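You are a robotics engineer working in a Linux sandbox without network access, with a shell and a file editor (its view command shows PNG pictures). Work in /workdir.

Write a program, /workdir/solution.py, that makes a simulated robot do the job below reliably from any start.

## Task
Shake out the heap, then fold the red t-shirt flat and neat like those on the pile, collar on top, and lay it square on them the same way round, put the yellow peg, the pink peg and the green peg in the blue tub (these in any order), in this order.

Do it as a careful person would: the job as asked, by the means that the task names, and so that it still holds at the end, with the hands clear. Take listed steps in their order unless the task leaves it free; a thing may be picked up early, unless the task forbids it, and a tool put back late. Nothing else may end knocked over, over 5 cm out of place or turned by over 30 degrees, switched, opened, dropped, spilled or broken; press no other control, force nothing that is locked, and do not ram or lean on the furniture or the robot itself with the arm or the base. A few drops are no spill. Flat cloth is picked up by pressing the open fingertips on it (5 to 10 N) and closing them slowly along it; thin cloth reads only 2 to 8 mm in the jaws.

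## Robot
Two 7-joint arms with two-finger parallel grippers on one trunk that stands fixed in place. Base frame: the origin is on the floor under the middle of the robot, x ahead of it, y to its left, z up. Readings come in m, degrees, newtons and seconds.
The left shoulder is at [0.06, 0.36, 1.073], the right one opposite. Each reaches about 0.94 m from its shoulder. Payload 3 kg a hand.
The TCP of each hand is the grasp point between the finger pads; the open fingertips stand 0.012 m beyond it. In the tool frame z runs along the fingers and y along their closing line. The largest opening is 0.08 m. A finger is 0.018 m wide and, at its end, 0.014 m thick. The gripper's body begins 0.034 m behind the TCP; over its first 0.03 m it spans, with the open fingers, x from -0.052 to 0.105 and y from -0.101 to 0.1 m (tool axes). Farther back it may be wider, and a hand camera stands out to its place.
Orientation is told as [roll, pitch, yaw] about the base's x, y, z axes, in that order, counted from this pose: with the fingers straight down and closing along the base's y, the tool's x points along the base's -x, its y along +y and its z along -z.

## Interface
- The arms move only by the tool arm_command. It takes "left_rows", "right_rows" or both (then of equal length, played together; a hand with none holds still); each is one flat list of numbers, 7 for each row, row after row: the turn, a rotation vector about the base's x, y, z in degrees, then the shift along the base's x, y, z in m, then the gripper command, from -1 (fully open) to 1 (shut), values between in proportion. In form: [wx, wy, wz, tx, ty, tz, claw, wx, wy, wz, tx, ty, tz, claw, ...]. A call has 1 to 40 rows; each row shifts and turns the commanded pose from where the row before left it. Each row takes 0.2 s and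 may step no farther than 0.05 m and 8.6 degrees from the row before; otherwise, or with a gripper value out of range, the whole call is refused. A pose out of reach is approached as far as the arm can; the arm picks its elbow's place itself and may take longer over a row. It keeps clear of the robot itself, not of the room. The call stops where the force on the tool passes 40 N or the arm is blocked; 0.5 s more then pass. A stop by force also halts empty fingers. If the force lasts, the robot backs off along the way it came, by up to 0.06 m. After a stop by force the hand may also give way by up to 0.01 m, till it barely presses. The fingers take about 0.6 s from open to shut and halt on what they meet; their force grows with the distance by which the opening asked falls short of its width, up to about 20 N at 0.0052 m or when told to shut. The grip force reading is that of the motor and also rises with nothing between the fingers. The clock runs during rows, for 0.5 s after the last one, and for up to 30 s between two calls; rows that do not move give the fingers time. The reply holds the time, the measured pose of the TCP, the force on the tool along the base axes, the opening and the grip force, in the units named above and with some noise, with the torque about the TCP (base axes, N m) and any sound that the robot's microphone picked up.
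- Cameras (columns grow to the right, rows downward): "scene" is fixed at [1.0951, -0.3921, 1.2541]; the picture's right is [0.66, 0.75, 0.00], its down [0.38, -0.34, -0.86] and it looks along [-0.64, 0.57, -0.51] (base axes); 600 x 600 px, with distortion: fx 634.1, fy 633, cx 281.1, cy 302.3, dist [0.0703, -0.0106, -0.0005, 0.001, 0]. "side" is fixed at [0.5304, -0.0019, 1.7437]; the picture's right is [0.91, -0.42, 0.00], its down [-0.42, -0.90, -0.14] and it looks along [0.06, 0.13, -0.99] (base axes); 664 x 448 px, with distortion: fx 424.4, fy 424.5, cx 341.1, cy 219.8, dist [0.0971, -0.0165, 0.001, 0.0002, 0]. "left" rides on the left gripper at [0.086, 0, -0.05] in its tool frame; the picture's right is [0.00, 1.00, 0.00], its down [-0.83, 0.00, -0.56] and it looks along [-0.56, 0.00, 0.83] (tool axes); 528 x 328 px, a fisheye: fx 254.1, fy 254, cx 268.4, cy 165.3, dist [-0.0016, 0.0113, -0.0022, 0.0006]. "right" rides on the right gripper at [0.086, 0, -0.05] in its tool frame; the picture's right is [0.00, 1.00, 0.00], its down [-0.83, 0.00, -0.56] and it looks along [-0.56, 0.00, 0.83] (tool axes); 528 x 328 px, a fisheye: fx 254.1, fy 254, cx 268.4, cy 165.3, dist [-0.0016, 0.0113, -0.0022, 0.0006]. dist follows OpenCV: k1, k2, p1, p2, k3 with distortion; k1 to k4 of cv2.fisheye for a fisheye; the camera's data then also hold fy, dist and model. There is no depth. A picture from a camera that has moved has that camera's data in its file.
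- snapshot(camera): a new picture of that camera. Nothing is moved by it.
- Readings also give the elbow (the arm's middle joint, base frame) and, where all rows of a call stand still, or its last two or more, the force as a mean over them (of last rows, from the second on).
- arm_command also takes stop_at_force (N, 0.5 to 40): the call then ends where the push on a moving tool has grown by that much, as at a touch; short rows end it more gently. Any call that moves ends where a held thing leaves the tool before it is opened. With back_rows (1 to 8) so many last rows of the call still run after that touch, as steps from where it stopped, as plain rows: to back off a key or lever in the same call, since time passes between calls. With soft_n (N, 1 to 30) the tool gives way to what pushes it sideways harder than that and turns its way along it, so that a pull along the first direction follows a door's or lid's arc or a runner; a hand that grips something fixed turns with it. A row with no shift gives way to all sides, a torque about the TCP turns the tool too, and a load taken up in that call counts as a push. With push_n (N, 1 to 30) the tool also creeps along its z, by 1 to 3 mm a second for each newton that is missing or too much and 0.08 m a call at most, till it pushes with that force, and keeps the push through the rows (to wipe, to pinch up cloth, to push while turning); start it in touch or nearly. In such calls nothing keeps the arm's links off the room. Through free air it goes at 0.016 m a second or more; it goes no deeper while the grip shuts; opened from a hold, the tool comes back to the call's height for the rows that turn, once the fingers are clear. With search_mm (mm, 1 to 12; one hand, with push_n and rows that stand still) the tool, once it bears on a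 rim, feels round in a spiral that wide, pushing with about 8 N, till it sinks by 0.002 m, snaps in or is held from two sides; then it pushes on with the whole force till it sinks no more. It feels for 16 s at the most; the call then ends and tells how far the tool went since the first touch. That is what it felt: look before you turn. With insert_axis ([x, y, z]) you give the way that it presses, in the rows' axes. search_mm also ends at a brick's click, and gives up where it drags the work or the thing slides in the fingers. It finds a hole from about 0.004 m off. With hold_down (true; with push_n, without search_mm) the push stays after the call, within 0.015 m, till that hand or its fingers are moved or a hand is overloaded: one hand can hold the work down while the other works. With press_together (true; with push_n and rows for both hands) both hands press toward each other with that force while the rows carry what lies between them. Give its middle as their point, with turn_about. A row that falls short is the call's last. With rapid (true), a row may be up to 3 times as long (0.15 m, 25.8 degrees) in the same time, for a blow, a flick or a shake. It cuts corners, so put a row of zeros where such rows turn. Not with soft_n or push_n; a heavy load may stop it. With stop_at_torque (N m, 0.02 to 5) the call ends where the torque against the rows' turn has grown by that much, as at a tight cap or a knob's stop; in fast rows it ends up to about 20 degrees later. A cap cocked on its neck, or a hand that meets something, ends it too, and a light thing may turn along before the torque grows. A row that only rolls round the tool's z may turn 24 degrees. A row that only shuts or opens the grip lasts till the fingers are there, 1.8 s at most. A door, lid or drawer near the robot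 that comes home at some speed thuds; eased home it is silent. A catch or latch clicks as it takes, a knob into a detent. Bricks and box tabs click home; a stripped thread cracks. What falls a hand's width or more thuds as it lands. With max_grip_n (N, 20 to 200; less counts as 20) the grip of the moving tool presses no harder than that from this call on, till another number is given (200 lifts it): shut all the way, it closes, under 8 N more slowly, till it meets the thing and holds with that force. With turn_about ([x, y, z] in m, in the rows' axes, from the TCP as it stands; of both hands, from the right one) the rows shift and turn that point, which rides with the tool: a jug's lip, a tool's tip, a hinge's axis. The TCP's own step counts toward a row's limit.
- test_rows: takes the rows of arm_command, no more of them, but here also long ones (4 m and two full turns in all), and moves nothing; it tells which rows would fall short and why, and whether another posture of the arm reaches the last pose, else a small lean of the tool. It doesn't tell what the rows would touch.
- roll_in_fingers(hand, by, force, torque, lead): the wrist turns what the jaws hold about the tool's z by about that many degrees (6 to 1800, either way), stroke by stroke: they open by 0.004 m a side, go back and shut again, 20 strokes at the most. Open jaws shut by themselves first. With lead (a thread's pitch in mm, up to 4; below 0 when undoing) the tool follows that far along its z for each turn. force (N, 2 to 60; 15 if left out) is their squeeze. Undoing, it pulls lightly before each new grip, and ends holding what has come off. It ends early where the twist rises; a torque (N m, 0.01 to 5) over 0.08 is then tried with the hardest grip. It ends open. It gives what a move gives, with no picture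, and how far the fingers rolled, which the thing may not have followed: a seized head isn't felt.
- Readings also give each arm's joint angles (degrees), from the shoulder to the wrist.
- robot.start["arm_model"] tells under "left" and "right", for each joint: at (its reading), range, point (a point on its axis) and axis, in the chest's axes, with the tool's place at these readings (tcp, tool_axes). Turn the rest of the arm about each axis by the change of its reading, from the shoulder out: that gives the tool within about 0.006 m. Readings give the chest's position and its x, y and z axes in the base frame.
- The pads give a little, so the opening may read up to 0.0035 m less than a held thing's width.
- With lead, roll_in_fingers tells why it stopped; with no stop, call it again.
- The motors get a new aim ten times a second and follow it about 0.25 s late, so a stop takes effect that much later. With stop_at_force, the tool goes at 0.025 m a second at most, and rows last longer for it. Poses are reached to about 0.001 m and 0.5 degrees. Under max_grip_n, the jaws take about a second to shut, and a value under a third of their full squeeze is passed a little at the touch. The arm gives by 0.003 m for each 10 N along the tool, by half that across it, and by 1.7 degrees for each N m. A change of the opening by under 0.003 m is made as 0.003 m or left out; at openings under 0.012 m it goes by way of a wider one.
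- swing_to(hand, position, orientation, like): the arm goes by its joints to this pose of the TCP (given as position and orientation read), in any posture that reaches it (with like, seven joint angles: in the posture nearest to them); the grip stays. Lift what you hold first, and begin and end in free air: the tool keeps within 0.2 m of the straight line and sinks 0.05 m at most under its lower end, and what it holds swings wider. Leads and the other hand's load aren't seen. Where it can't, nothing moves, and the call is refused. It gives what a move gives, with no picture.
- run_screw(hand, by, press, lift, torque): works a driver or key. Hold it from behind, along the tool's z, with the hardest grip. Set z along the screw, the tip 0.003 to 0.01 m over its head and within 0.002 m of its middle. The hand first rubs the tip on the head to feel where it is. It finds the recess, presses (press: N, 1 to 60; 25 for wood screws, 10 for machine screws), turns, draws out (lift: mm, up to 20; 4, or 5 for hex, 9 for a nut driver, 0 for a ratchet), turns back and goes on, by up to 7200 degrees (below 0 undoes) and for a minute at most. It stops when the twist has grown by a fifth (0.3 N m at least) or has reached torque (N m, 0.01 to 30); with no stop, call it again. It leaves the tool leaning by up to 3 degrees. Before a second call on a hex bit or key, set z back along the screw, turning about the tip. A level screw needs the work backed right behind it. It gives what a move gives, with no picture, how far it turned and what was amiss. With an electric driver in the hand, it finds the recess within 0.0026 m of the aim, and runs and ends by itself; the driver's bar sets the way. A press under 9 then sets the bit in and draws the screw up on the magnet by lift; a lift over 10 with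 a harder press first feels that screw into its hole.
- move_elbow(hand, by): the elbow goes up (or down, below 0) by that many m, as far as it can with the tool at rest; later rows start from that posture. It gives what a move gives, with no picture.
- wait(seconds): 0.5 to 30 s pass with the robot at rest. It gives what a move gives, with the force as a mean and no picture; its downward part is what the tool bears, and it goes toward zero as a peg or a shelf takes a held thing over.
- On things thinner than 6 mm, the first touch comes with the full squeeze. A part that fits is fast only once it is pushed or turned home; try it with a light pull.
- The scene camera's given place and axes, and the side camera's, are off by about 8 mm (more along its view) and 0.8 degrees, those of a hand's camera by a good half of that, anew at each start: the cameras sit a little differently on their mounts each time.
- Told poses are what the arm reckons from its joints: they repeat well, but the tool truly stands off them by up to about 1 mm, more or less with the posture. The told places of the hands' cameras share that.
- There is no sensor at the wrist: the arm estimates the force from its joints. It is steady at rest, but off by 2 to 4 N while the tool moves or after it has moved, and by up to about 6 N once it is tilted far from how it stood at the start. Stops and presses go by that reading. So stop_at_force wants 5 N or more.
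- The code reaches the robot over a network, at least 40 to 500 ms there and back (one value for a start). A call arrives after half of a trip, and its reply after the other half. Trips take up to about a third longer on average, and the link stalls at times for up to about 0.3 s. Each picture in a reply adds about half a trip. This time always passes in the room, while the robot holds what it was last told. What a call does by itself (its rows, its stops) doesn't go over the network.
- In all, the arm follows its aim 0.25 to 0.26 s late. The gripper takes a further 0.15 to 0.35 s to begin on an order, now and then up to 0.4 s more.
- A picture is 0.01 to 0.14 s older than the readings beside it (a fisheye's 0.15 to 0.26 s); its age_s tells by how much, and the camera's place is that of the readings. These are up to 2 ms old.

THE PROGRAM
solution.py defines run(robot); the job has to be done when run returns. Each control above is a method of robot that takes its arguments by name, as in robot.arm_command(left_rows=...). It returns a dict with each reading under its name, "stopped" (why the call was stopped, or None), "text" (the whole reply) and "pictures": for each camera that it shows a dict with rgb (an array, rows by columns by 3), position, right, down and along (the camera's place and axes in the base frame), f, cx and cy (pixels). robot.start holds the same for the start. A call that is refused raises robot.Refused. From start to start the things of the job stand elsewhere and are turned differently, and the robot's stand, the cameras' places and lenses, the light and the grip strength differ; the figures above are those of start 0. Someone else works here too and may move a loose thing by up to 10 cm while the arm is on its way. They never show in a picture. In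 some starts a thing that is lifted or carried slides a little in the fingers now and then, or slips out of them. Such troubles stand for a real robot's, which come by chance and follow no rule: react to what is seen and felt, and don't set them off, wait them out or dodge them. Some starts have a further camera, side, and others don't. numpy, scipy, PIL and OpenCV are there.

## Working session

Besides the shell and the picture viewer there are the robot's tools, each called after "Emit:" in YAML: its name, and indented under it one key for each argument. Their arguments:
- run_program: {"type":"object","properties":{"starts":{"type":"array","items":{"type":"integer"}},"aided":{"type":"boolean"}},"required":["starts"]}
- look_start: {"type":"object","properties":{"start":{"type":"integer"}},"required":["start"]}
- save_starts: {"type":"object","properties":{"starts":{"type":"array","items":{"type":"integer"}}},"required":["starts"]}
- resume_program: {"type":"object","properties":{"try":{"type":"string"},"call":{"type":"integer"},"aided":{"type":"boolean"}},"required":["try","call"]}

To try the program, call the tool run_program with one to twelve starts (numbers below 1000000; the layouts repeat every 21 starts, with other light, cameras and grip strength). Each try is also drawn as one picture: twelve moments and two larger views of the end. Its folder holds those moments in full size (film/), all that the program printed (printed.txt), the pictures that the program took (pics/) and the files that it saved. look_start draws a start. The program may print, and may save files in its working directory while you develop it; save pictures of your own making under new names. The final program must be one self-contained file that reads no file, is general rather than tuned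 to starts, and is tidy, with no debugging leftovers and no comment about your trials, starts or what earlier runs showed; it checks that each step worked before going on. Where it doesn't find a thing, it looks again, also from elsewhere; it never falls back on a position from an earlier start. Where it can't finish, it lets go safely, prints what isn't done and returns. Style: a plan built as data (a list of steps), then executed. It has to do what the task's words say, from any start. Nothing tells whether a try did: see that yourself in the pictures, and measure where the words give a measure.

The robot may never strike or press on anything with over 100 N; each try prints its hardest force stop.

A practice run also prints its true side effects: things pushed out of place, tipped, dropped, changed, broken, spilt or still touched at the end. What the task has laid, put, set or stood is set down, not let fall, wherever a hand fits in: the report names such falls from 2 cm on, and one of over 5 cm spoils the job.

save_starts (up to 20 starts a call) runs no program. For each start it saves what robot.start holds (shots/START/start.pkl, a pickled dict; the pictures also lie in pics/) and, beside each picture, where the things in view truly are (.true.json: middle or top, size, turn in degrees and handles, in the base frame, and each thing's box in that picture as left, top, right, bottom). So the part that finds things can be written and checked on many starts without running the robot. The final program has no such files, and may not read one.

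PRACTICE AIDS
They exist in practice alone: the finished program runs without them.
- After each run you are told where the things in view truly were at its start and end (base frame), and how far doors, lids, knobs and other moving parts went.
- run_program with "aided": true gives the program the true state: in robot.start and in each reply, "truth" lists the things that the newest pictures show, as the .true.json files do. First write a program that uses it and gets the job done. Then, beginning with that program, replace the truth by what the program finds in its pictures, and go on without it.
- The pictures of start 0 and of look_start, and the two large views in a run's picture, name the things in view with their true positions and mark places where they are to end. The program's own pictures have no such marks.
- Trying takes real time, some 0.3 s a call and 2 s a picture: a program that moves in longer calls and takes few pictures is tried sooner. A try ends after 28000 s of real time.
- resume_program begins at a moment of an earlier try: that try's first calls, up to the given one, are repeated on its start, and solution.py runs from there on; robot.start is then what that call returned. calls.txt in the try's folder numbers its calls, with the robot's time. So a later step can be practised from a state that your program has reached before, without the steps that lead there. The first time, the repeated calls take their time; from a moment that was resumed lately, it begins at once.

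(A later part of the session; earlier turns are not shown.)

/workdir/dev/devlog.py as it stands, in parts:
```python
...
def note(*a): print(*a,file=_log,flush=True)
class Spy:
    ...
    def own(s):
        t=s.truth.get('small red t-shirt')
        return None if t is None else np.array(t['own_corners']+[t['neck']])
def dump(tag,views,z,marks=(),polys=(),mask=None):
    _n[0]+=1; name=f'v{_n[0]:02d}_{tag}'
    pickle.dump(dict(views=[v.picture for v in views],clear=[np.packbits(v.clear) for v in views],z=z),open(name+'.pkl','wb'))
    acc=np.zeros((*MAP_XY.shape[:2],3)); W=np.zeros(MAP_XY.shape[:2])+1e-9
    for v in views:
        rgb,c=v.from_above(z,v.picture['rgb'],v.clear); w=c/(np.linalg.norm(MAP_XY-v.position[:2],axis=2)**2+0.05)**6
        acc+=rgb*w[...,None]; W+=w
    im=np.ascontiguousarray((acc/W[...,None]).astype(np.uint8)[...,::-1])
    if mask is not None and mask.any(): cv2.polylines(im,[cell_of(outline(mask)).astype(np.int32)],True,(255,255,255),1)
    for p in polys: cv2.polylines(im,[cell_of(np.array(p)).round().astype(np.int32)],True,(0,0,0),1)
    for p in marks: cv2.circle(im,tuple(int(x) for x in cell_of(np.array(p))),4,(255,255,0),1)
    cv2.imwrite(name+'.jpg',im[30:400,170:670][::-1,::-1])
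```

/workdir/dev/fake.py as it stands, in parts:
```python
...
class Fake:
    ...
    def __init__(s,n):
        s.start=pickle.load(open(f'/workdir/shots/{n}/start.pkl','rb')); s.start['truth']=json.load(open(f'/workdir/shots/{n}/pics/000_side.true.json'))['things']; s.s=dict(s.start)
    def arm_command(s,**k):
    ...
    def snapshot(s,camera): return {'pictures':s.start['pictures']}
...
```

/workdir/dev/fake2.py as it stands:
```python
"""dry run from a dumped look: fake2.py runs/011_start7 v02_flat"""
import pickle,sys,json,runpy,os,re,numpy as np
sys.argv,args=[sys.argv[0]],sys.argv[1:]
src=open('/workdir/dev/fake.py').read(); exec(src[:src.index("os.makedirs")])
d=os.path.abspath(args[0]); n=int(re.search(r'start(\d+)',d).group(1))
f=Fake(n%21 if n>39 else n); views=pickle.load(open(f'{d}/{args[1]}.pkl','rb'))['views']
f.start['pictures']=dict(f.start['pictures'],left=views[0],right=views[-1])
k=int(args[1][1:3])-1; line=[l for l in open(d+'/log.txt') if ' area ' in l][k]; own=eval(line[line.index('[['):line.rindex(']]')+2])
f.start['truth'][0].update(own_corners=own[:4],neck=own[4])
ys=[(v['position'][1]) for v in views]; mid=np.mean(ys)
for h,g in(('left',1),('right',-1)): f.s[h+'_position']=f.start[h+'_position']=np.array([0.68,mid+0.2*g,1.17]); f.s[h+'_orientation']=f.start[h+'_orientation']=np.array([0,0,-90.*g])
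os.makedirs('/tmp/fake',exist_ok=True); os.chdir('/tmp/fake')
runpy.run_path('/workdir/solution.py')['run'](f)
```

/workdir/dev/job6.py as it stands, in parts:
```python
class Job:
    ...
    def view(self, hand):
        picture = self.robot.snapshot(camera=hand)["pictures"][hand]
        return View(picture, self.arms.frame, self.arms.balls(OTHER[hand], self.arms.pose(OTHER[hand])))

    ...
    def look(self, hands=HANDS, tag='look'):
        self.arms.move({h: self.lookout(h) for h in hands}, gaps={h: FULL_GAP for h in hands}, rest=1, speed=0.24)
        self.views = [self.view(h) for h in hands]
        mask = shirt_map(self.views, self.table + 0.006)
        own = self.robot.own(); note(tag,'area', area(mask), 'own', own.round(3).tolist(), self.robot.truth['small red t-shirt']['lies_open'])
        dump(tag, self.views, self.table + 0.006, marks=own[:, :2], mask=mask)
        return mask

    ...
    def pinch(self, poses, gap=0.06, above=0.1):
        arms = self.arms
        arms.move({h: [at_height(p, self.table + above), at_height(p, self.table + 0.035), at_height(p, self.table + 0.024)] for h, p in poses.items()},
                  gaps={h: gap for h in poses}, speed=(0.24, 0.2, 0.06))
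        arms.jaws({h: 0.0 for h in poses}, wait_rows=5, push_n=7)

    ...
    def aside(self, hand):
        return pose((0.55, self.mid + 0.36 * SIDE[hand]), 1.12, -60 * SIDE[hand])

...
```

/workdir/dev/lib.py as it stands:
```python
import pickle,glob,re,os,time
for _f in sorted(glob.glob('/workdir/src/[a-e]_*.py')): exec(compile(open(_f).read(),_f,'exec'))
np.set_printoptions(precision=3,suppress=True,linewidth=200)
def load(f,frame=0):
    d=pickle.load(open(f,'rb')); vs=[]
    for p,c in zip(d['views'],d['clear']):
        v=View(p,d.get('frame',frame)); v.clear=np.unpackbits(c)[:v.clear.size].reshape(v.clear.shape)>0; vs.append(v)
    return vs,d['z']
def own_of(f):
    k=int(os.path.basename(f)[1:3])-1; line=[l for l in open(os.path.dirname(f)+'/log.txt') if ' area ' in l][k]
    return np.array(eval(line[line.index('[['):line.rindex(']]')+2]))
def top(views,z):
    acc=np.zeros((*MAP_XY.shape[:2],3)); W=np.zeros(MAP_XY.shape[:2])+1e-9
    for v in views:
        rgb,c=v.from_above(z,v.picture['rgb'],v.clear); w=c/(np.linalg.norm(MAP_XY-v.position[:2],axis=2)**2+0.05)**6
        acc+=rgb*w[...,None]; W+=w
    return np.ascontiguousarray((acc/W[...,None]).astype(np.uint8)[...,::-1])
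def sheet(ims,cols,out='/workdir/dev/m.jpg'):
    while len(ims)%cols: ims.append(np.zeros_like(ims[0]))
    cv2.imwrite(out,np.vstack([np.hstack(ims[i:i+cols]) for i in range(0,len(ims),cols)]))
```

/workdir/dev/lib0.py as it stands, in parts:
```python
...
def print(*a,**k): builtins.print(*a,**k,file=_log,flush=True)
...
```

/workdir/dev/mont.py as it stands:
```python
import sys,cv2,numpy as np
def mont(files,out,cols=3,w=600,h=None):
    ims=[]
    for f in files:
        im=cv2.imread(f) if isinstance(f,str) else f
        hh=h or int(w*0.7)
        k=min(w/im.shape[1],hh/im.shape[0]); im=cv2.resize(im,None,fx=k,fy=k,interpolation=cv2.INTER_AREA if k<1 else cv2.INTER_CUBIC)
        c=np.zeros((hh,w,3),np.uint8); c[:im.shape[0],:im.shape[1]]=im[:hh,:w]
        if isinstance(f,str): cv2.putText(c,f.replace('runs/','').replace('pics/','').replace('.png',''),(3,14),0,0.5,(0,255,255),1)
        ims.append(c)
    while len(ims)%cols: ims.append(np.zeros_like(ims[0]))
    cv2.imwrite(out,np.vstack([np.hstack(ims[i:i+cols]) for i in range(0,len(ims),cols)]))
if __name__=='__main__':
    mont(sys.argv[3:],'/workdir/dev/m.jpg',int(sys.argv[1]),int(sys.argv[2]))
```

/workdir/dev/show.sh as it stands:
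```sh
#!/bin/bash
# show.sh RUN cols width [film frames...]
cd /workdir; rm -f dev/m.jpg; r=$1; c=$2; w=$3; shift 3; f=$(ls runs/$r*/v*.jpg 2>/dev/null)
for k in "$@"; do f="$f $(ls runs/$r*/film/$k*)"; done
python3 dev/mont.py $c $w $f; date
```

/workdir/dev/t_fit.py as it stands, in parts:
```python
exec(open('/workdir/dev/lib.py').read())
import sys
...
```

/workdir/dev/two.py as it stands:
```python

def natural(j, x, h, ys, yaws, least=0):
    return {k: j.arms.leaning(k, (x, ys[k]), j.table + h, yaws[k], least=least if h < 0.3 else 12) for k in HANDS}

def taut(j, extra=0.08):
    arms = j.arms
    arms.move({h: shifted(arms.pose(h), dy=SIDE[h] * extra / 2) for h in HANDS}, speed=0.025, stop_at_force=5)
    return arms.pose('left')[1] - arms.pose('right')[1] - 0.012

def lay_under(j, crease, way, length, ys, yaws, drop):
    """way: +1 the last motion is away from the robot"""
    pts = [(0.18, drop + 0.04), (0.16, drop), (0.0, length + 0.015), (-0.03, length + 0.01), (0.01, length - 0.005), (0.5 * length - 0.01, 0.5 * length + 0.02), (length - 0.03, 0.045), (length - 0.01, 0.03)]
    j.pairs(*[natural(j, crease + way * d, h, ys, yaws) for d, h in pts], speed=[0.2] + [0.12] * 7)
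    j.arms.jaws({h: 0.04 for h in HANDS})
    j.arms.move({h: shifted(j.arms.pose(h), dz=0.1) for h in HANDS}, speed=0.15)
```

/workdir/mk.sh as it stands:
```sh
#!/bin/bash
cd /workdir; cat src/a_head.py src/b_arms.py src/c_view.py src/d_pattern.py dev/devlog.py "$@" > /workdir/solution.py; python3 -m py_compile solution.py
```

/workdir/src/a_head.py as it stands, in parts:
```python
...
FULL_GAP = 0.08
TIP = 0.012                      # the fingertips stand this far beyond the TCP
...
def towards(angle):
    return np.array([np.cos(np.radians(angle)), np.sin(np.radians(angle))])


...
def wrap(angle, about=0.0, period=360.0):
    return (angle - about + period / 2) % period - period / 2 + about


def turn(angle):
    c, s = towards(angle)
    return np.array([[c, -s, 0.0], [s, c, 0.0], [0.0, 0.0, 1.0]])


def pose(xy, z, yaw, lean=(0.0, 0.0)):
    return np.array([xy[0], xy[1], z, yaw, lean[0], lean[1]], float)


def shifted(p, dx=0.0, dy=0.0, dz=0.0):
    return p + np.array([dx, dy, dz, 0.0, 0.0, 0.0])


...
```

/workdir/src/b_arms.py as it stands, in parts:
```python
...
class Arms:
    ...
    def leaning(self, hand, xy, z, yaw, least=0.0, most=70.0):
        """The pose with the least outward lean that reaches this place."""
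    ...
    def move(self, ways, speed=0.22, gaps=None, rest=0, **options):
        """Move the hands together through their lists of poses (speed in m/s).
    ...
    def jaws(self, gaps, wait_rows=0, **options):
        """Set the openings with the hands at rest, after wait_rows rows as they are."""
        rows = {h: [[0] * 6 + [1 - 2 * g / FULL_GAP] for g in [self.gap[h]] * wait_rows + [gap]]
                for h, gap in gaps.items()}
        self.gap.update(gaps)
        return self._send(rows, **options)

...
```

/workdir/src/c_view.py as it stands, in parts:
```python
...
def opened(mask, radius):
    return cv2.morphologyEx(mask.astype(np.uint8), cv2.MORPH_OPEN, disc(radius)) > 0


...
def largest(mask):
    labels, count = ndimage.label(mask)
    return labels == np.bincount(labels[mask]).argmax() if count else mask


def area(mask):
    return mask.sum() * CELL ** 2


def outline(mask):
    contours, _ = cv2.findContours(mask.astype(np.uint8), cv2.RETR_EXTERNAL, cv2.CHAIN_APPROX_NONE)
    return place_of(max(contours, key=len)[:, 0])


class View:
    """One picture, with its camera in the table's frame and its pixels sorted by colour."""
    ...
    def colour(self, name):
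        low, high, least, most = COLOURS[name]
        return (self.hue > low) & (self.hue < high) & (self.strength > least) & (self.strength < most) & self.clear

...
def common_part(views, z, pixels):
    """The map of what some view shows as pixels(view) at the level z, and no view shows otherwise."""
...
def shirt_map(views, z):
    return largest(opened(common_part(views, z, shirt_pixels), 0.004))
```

```bash
cd /workdir; dev/show.sh 016 3 500 03 07 08; cat runs/016*/log.txt | cut -c1-200 | tail -32
```

```text
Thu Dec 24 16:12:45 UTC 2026
  #1 t=76.3 w=264  L[0.79  0.219 0.849][  0   0 -75]F[-0.2 -0.7 -0.6] 59.7mm 0.1N  
  #2 t=77.8 w=268  L[0.79  0.249 0.949][  0   0 -75]F[ 0.6 -0.8 -1.7] 59.7mm 0.0N  
  #3 t=80.1 w=277  L[0.68  0.19  1.171][  0   0 -90]F[-0.4 -1.5 -0.9] 79.7mm 0.1N  
diag area 0.106324 own [[0.791, -0.243, 0.836], [0.697, -0.068, 0.741], [0.854, 0.213, 0.752], [0.527, -0.113, 0.748], [0.623, 0.126, 0.742]] 0.63
[  0.606   0.128 318.699] -1 [ 0.557 -0.013] -56.30119986726663
  #5 t=84.4 w=294  L[ 0.557 -0.013  0.763][  0   0 -56]F[ 0.1 -0.9  0.7] 39.7mm 0.0N  
  #6 t=91.2 w=316 {'push_n': 7} L[ 0.559 -0.014  0.755][  0   0 -56]F[0.2 0.8 7.2] 3.5mm 13.3N  
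{'left': np.float64(-105.0), 'right': 90}
  #7 t=94.7 w=329  L[0.638 0.14  1.256][  11   -2 -105]F[-0.2 -2.1 -0.5] 3.5mm 12.4N R[ 0.64 -0.16  1.26][-11  -4  90]F[0.7 0.4 0.8] 3.8mm 35.2N  
  #8 t=98.1 w=340 {'stop_at_force': 5} L[0.638 0.192 1.257][  12   -1 -105]F[-0.5 -3.9 -1.4] 3.5mm 12.8N R[ 0.64  -0.211  1.259][-11  -4  90]F[-1.3  3.   2. ] 3.8mm 35.1N stopped in row 12 (right hand
  #9 t=99.2 w=344  L[0.64  0.187 1.26 ][  12    0 -105]F[-0.9 -1.6 -1.3] 3.5mm 12.8N R[ 0.64  -0.206  1.26 ][-12  -3  90]F[0.1 1.3 1.5] 3.8mm 35.1N  
  #10 t=101.2 w=349 {'rapid': True} L[0.64  0.186 1.26 ][  12    0 -105]F[-0.8 -3.  -0.7] 3.5mm 13.0N R[ 0.64  -0.206  1.26 ][-12  -3  90]F[0.3 2.8 0.7] 3.8mm 34.6N  
hang 0.3908 [[0.644, -0.21, 1.246], [0.659, -0.223, 1.034], [0.667, 0.051, 0.879], [0.625, 0.136, 1.176], [0.647, 0.192, 1.092]]
  #11 t=107.9 w=371  L[0.569 0.185 0.771][   0    0 -105]F[ 0.9 -2.3 -0.2] 3.4mm 13.1N R[ 0.569 -0.205  0.77 ][ 0  0 90]F[-1.   1.9  0.9] 3.8mm 35.0N  
  #12 t=109.6 w=377  L[0.57  0.185 0.771][   0    0 -105]F[ 1.  -1.1 -0.5] 40.3mm 0.1N R[ 0.57  -0.205  0.77 ][ 0  0 90]F[0.4 0.9 1.7] 39.8mm 0.0N  
  #13 t=111.3 w=378  L[0.569 0.185 0.871][   0    0 -105]F[ 0.4 -0.6 -1.2] 40.3mm 0.2N R[ 0.57  -0.206  0.871][ 0  0 90]F[-1.1  0.   2.1] 39.8mm 0.1N  
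  #14 t=113.7 w=379  L[0.68 0.19 1.17][  0   0 -90]F[-1.3 -0.2  0. ] 80.0mm 0.0N R[ 0.68  -0.209  1.17 ][ 0  0 90]F[-1.7  1.2  0.4] 79.8mm 0.1N  
sideways area 0.121332 own [[0.571, -0.198, 0.742], [0.783, -0.216, 0.742], [0.935, 0.075, 0.751], [0.611, 0.125, 0.741], [0.711, 0.205, 0.742]] 0.83
[  0.705   0.221 260.21 ]
  #17 t=118.5 w=385  L[0.792 0.169 0.764][   0    0 -100]F[-0.5 -0.7  1.1] 45.0mm 0.1N R[ 0.73  -0.195  0.764][ 0  0 80]F[0.7 1.1 1.9] 44.8mm 0.1N  
  #18 t=125.4 w=407 {'push_n': 7} L[0.793 0.169 0.755][   0    0 -100]F[ 0.3 -0.8  7.2] 6.6mm 5.0N R[ 0.731 -0.195  0.755][ 0  0 80]F[-0.8  1.6  7.4] 4.5mm 6.1N  
  #19 t=128.7 w=418  L[0.659 0.165 1.195][ 11  -4 -91]F[ 0.1 -1.7 -1.9] 3.2mm 35.2N R[ 0.66  -0.185  1.196][-11  -3  90]F[0.  0.8 0.8] 4.5mm 6.1N  
  #20 t=131.3 w=425 {'stop_at_force': 5} L[0.658 0.198 1.196][ 11  -4 -91]F[-0.3 -4.1  0.1] 3.2mm 35.0N R[ 0.659 -0.218  1.196][-11  -3  90]F[1.1 3.7 0. ] 4.5mm 6.1N stopped in row 8 (left hand): the 
  #21 t=132.4 w=428  L[0.661 0.193 1.199][ 11  -3 -90]F[ 0.  -1.9 -0.2] 3.2mm 34.5N R[ 0.661 -0.213  1.2  ][-12  -3  90]F[-0.1  2.4  0. ] 4.5mm 6.2N  
  #22 t=134.4 w=435 {'rapid': True} L[0.661 0.193 1.199][ 11  -3 -90]F[-0.3 -2.4 -1. ] 3.2mm 34.7N R[ 0.66  -0.212  1.2  ][-12  -3  90]F[0.2 1.5 1.7] 4.5mm 6.3N  
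hang 0.4033 [[0.668, -0.205, 0.946], [0.678, -0.215, 1.15], [0.68, 0.117, 1.058], [0.661, 0.127, 0.88], [0.658, 0.214, 1.119]]
  #23 t=141.1 w=457  L[0.76  0.191 0.771][  0   0 -90]F[-1.6 -2.4 -0.7] 3.2mm 35.0N R[ 0.761 -0.213  0.774][ 0  1 90]F[-1.4  0.5  6.7] 4.5mm 6.5N  
  #24 t=143.1 w=464  L[0.76  0.192 0.771][  0   0 -90]F[-1.5 -1.2 -0.6] 40.2mm 0.1N R[ 0.761 -0.213  0.774][ 0  1 90]F[-0.8 -1.6  3. ] 40.3mm 0.0N  
  #25 t=144.8 w=466  L[0.76  0.192 0.871][  0   0 -90]F[-0.4 -0.8 -0.5] 40.2mm 0.1N R[ 0.759 -0.213  0.87 ][ 0  0 90]F[-0.1 -0.5  0.1] 40.3mm 0.1N  
  #26 t=147.4 w=467  L[0.68  0.189 1.17 ][  0   0 -90]F[-0.3 -0.5 -2. ] 80.0mm 0.1N R[ 0.68  -0.209  1.171][ 0  0 90]F[-1.3 -0.3 -0.3] 80.0mm 0.1N  
strip area 0.07729599999999999 own [[0.672, -0.203, 0.741], [0.741, -0.216, 0.741], [0.645, 0.113, 0.748], [0.726, 0.117, 0.741], [0.698, 0.206, 0.742]] 0.53
```

View /workdir/dev/m.jpg

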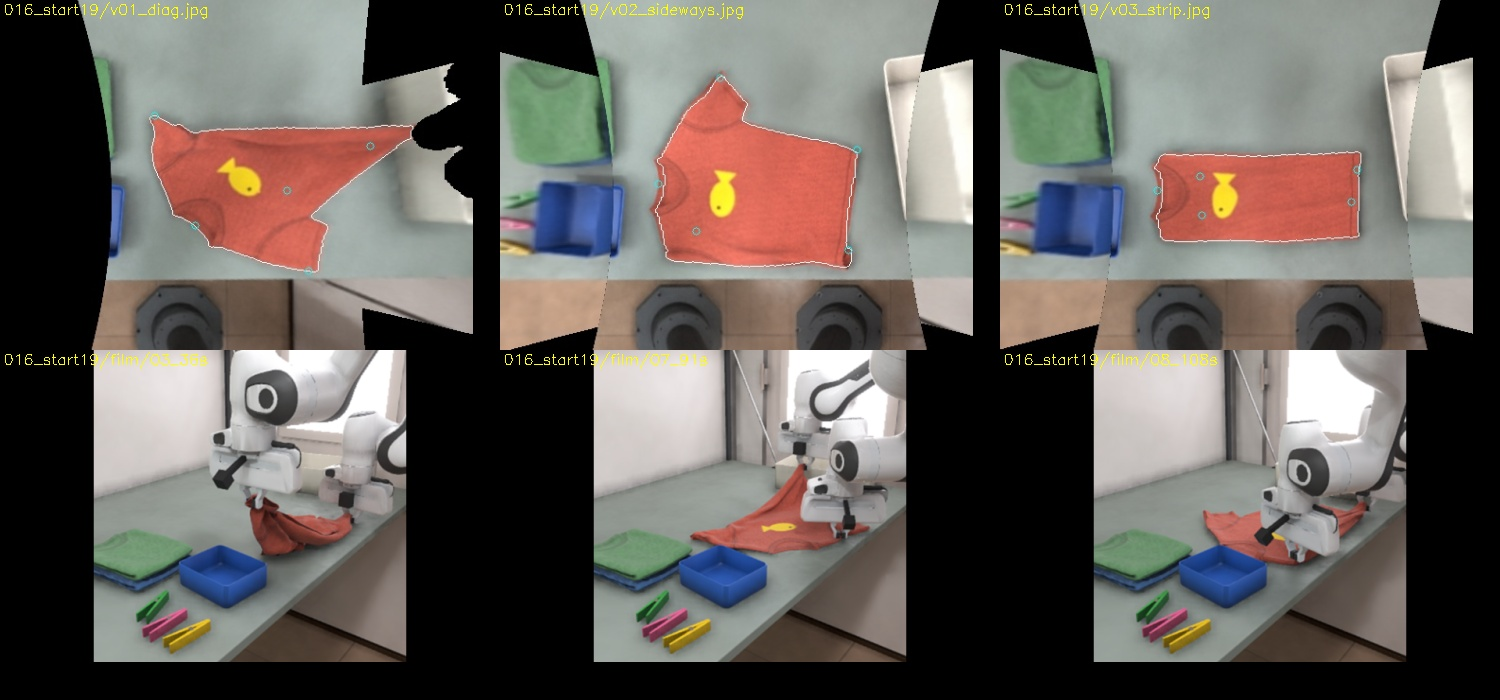

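```bash
cd /workdir
tail -1 runs/016_start19/calls.txt; cat > dev/pile.py <<'E'

def find_pile(j, views):
    m = largest(opened(common_part(views, 0.778, lambda v: v.colour('green')), 0.02))
    (c, s, a) = cv2.minAreaRect(outline(m).astype(np.float32) * 1000)
    if s[0] < s[1]: s, a = s[::-1], a + 90
    note('pile', np.array(c) / 1000, np.array(s) / 1000, wrap(a, 0, 180))
    return np.array(c) / 1000, wrap(a, 0, 180)

def pile_look(j, c, tag):
    arms = j.arms
    arms.move({'left': arms.leaning('left', (c[0] - 0.06, c[1]), 1.1, 0)}, gaps={'left': FULL_GAP}, rest=1)
    v = [j.view('left')]; m = shirt_map(v, 0.795)
    note(tag, ' area ', area(m), 'own', j.robot.own().round(3).tolist())
    dump(tag, v, 0.795, mask=m, marks=j.robot.own()[:, :2])
E
sed -i 's/im\[30:400,170:670\]/im[30:400,170:700]/' dev/devlog.py
cat > dev/e12.py <<'E'

def run(robot):
    robot = Spy(robot); j = Job(robot); arms = j.arms; T = 0.74
    try:
        j.mid = -0.01
        mask = j.look(tag='strip'); c, a = find_pile(j, j.views)
        arms.move({'right': j.aside('right')})
        j.pinch({'left': pose((0.69, -0.012), T + TIP, 0)}, gap=0.05)
        p = arms.pose('left'); u = towards(a); top = 0.782
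        arms.move({'left': [shifted(p, dz=0.3), arms.leaning('left', (0.75, 0.2), 1.08, -60)]}, speed=0.15)
        v = robot.snapshot(camera='scene')['pictures']['scene']; cv2.imwrite('v90_hang.jpg', v['rgb'][..., ::-1])
        arms.move({'left': [arms.leaning('left', c + u * d, top + h, a - 90, most=85) for d, h in ((0.10, 0.27), (0.10, 0.21), (0.0, 0.12), (-0.08, 0.045), (-0.10, 0.03))]}, speed=0.12)
        arms.jaws({'left': 0.04})
        arms.move({'left': shifted(arms.pose('left'), dz=0.08, dx=-0.02)}, speed=0.12)
        pile_look(j, c, 'placed')
    except Trouble as e:
        note('TROUBLE', e); print(e)
E
./mk.sh dev/job6.py dev/two.py dev/pile.py dev/e12.py; python3 dev/fake2.py runs/016_start19 v03_strip; cut -c1-160 /tmp/fake/log.txt|head -12
```

```text
54 148.3 s snapshot
  #1 t=1.1 w=0  L[0.68 0.19 1.17][  0   0 -90]F[0. 0. 0.] 80.0mm 0.1N R[ 0.68 -0.21  1.17][ 0  0 90]F[0. 0. 0.] 80.0mm 0.1N  
strip area 0.07729599999999999 own [[0.672, -0.203, 0.741], [0.741, -0.216, 0.741], [0.645, 0.113, 0.748], [0.726, 0.117, 0.741], [0.698, 0.206, 0.742]] 0.2
pile [0.851 0.384] [0.206 0.169] 3.0664854049682617
  #4 t=2.8 w=0  R[ 0.55 -0.37  1.12][ 0  0 60]F[0. 0. 0.] 80.0mm 0.1N  
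  #5 t=6.5 w=0  L[ 0.69  -0.012  0.764][0 0 0]F[0. 0. 0.] 50.0mm 0.1N  
  #6 t=8.4 w=0 {'push_n': 7} L[ 0.69  -0.012  0.764][0 0 0]F[0. 0. 0.] 3.0mm 0.1N  
  #7 t=12.7 w=0  L[0.75 0.2  1.08][  0   0 -60]F[0. 0. 0.] 3.0mm 0.1N  
  #9 t=19.0 w=1  L[0.751 0.379 0.812][  0   0 -87]F[0. 0. 0.] 3.0mm 0.1N  
  #10 t=19.9 w=1  L[0.751 0.379 0.812][  0   0 -87]F[0. 0. 0.] 40.0mm 0.1N  
  #11 t=21.4 w=1  L[0.731 0.379 0.892][  0   0 -87]F[0. 0. 0.] 40.0mm 0.1N  
  #12 t=24.5 w=1  L[0.791 0.384 1.1  ][0 0 0]F[0. 0. 0.] 80.0mm 0.1N  
placed  area  0.066008 own [[0.672, -0.203, 0.741], [0.741, -0.216, 0.741], [0.645, 0.113, 0.748], [0.726, 0.117, 0.741], [0.698, 0.206, 0.742]]
```

Emit:
resume_program:
  try: "016_start19"
  call: 54
  aided: true

```text
start 19: the program ran to its end; ended at 183 s after 13 calls; force stops 0; side effects: none; picture: runs/017_start19/film.png
truly, at the start (base frame, m): small red t-shirt middle [0.767, -0.01, 0.772], its own corners (two of the hem, then the upper outer ends) [[0.846, -0.005, 0.741], [0.774, -0.014, 0.741], [0.718, 0.089, 0.741], [0.822, -0.086, 0.741]], the middle of its top edge [0.683, 0.013, 0.745], 20% lying open; yellow peg middle [0.58, 0.504, 0.749], turned -101.0 degrees; peg tub top [0.645, 0.342, 0.744], turned -96.0 degrees; pink peg middle [0.63, 0.505, 0.749], turned -95.0 degrees; green peg middle [0.687, 0.482, 0.749], turned -74.0 degrees; blue tub middle [0.645, 0.342, 0.765], turned -96.0 degrees
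truly, at the end (base frame, m): small red t-shirt middle [0.861, 0.383, 0.803], its own corners (two of the hem, then the upper outer ends) [[0.913, 0.444, 0.783], [0.876, 0.366, 0.783], [0.911, 0.394, 0.793], [0.958, 0.473, 0.786]], the middle of its top edge [0.94, 0.363, 0.783], 24% lying open; yellow peg middle [0.58, 0.504, 0.749], turned -101.0 degrees; peg tub top [0.645, 0.342, 0.744], turned -96.0 degrees; pink peg middle [0.63, 0.505, 0.749], turned -95.0 degrees; green peg middle [0.687, 0.482, 0.749], turned -74.0 degrees; folded green t-shirt middle [0.867, 0.389, 0.771], turned -86.0 degrees; folded blue t-shirt middle [0.871, 0.393, 0.75], turned -87.0 degrees; blue tub middle [0.645, 0.342, 0.765], turned -96.0 degrees; washing basket middle [0.802, -0.4, 0.785], turned 8.0 degrees
```

```bash
cd /workdir; dev/show.sh 017 3 500 08 09 10; cat runs/017*/log.txt | cut -c1-200 | tail -12
```

```text
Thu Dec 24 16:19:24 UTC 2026
  #1 t=149.7 w=222  L[0.681 0.19  1.171][  0   0 -90]F[-0.2 -0.4 -0.9] 80.0mm 0.1N R[ 0.68  -0.21   1.171][ 0  0 90]F[ 0.2  1.  -0.7] 80.0mm 0.0N  
strip area 0.0773 own [[0.672, -0.203, 0.741], [0.741, -0.216, 0.741], [0.645, 0.113, 0.748], [0.726, 0.117, 0.741], [0.698, 0.206, 0.742]] 0.53
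pile [0.85  0.384] [0.207 0.168] 3.012787342071533
  #4 t=153.9 w=227  R[ 0.55  -0.369  1.119][ 0  0 60]F[0.2 0.7 1.2] 80.0mm 0.1N  
  #5 t=157.7 w=229  L[ 0.69  -0.013  0.765][0 0 0]F[-0.1 -1.   0.3] 49.9mm 0.0N  
  #6 t=164.6 w=251 {'push_n': 7} L[ 0.691 -0.013  0.755][ 0 -1  0]F[ 0.5 -2.1  6.4] 4.3mm 13.3N  
  #7 t=169.0 w=265  L[0.749 0.2   1.076][  0   0 -60]F[-0.1 -1.8 -0.7] 4.2mm 12.1N  
  #9 t=176.0 w=291  L[0.751 0.38  0.812][  0   0 -87]F[ 0.  -1.4  0.1] 4.2mm 12.2N  
  #10 t=177.5 w=298  L[0.751 0.379 0.812][  0   0 -87]F[-0.5 -1.4 -0.2] 40.2mm 0.1N  
  #11 t=179.1 w=305  L[0.731 0.38  0.892][  0   0 -87]F[ 0.2 -0.9 -1. ] 40.2mm 0.0N  
  #12 t=182.4 w=308  L[0.79  0.384 1.099][0 0 0]F[-0.3 -1.7 -0.3] 80.0mm 0.1N  
placed  area  0.034532 own [[0.913, 0.444, 0.783], [0.876, 0.366, 0.783], [0.911, 0.394, 0.793], [0.958, 0.473, 0.786], [0.94, 0.363, 0.783]]
```

View /workdir/dev/m.jpg

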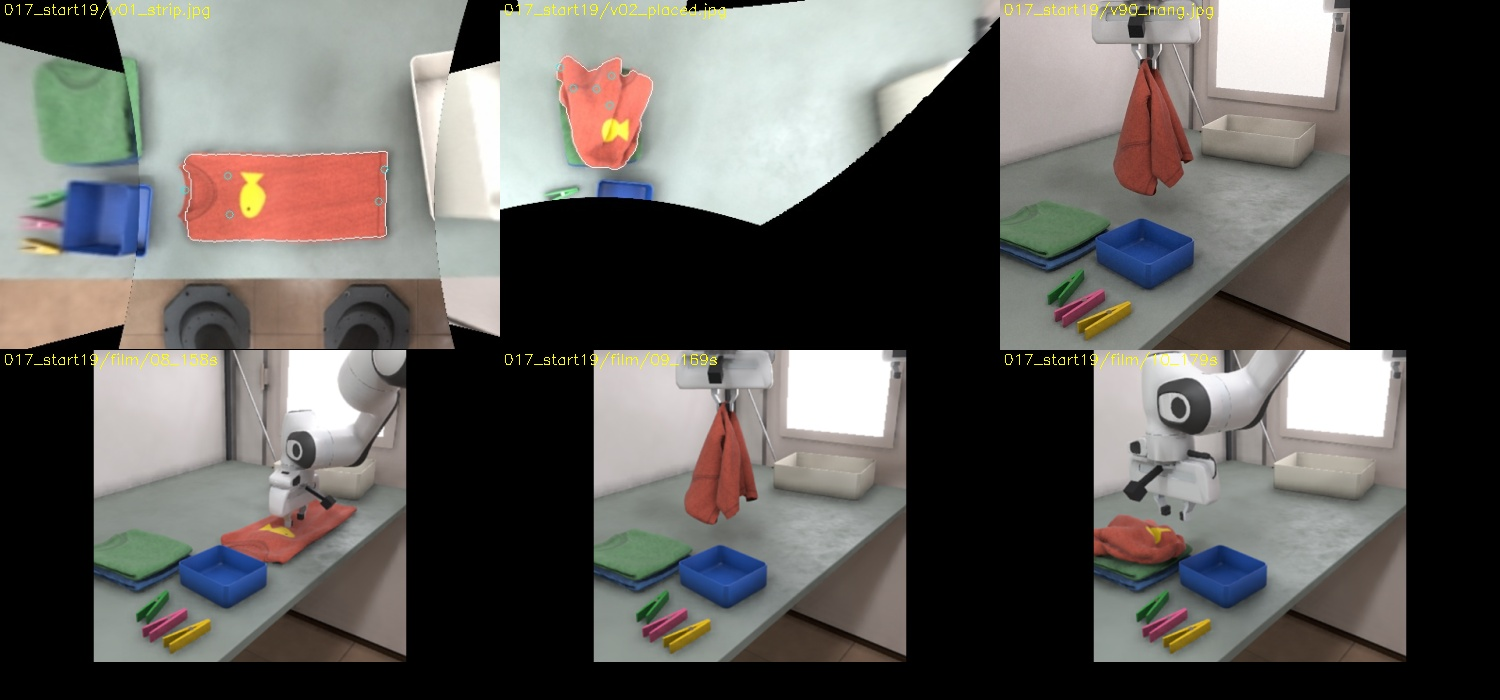

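```bash
cd /workdir
cat > dev/t_lay.py <<'E'
exec(open('/workdir/dev/lib.py').read())
import json
ims=[]
for n in range(21):
    s=pickle.load(open(f'/workdir/shots/{n}/start.pkl','rb')); tr={t['name']:t for t in json.load(open(f'/workdir/shots/{n}/pics/000_side.true.json'))['things']}
    fr=-45 if n in(9,16) else 0
    v=View(s['pictures']['side'],fr); m=largest(opened(common_part([v],0.778,lambda v:v.colour('green')),0.02))
    im=top([v],0.775)[60:380,100:760][::-1,::-1]; im=cv2.resize(im,None,fx=.56,fy=.56,interpolation=cv2.INTER_AREA); cv2.putText(im,str(n),(3,14),0,0.5,(0,255,255),1); ims.append(im)
    try:
        (c,sz,a)=cv2.minAreaRect(outline(m).astype(np.float32)*1000)
        if sz[0]<sz[1]: sz,a=sz[::-1],a+90
    except: c,sz,a=(0,0),(0,0),0
    f=lambda k:(turn(-fr)@tr[k]['centre'])[:2] if k in tr else None
    print(n,'heap',f('small red t-shirt'),'tub',f('blue tub'),tr.get('blue tub',{}).get('yaw'),'pile',np.array(c)/1000,np.round(sz),round(wrap(a,0,180)))
sheet(ims,4)
E
python3 dev/t_lay.py
```

```text
0 heap [ 0.77  -0.113] tub [0.643 0.187] -58.0 pile [0.885 0.18 ] [215. 182.] 5
1 heap [ 0.773 -0.041] tub [0.632 0.259] -89.0 pile [0.844 0.223] [215. 181.] 4
2 heap [ 0.767 -0.11 ] tub [0.608 0.218] -97.0 pile [0.87  0.239] [216. 181.] -17
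3 heap [ 0.77  -0.063] tub [0.635 0.287] -67.0 pile [0.87  0.271] [213. 180.] -5
4 heap [ 0.773 -0.041] tub [0.62  0.277] -76.0 pile [0.866 0.278] [217. 182.] 9
5 heap [ 0.767 -0.009] tub [0.624 0.276] -72.0 pile [0.884 0.378] [216. 181.] -3
6 heap [ 0.767 -0.109] tub [0.606 0.209] -86.0 pile [0.813 0.269] [173.  90.] -84
7 heap [ 0.77  -0.037] tub [0.641 0.296] -94.0 pile [0.878 0.34 ] [214. 183.] 22
8 heap [ 0.77  -0.013] tub [0.626 0.324] -85.0 pile [0.863 0.323] [215. 182.] -14
9 heap [ 0.767 -0.009] tub None None pile [0.884 0.334] [216. 184.] 7
10 heap [0.773 0.009] tub [0.642 0.324] -57.0 pile [0.872 0.334] [217. 179.] 2
11 heap [ 0.77  -0.113] tub [0.607 0.237] -88.0 pile [0.836 0.206] [184. 176.] -5
12 heap [ 0.767 -0.11 ] tub [0.605 0.229] -87.0 pile [0.841 0.212] [217. 182.] 6
13 heap [ 0.77  -0.013] tub [0.611 0.286] -83.0 pile [0.883 0.373] [218. 181.] 7
14 heap [ 0.77  -0.113] tub [0.633 0.235] -113.0 pile [0.882 0.238] [213. 180.] -12
15 heap [0.773 0.059] tub [0.621 0.331] -85.0 pile [0.835 0.333] [170. 110.] -90
16 heap [ 0.767 -0.009] tub [0.607 0.328] -128.0 pile [0.883 0.351] [216. 185.] 15
17 heap [ 0.77  -0.013] tub [0.62  0.369] -88.0 pile [0.849 0.329] [214. 182.] -11
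18 heap [ 0.77  -0.113] tub [0.616 0.187] -75.0 pile [0.885 0.281] [217. 184.] -6
19 heap [ 0.767 -0.01 ] tub [0.645 0.342] -96.0 pile [0.855 0.385] [216. 182.] 5
20 heap [ 0.77  -0.087] tub [0.609 0.218] -97.0 pile [0.858 0.243] [216. 182.] 0
```

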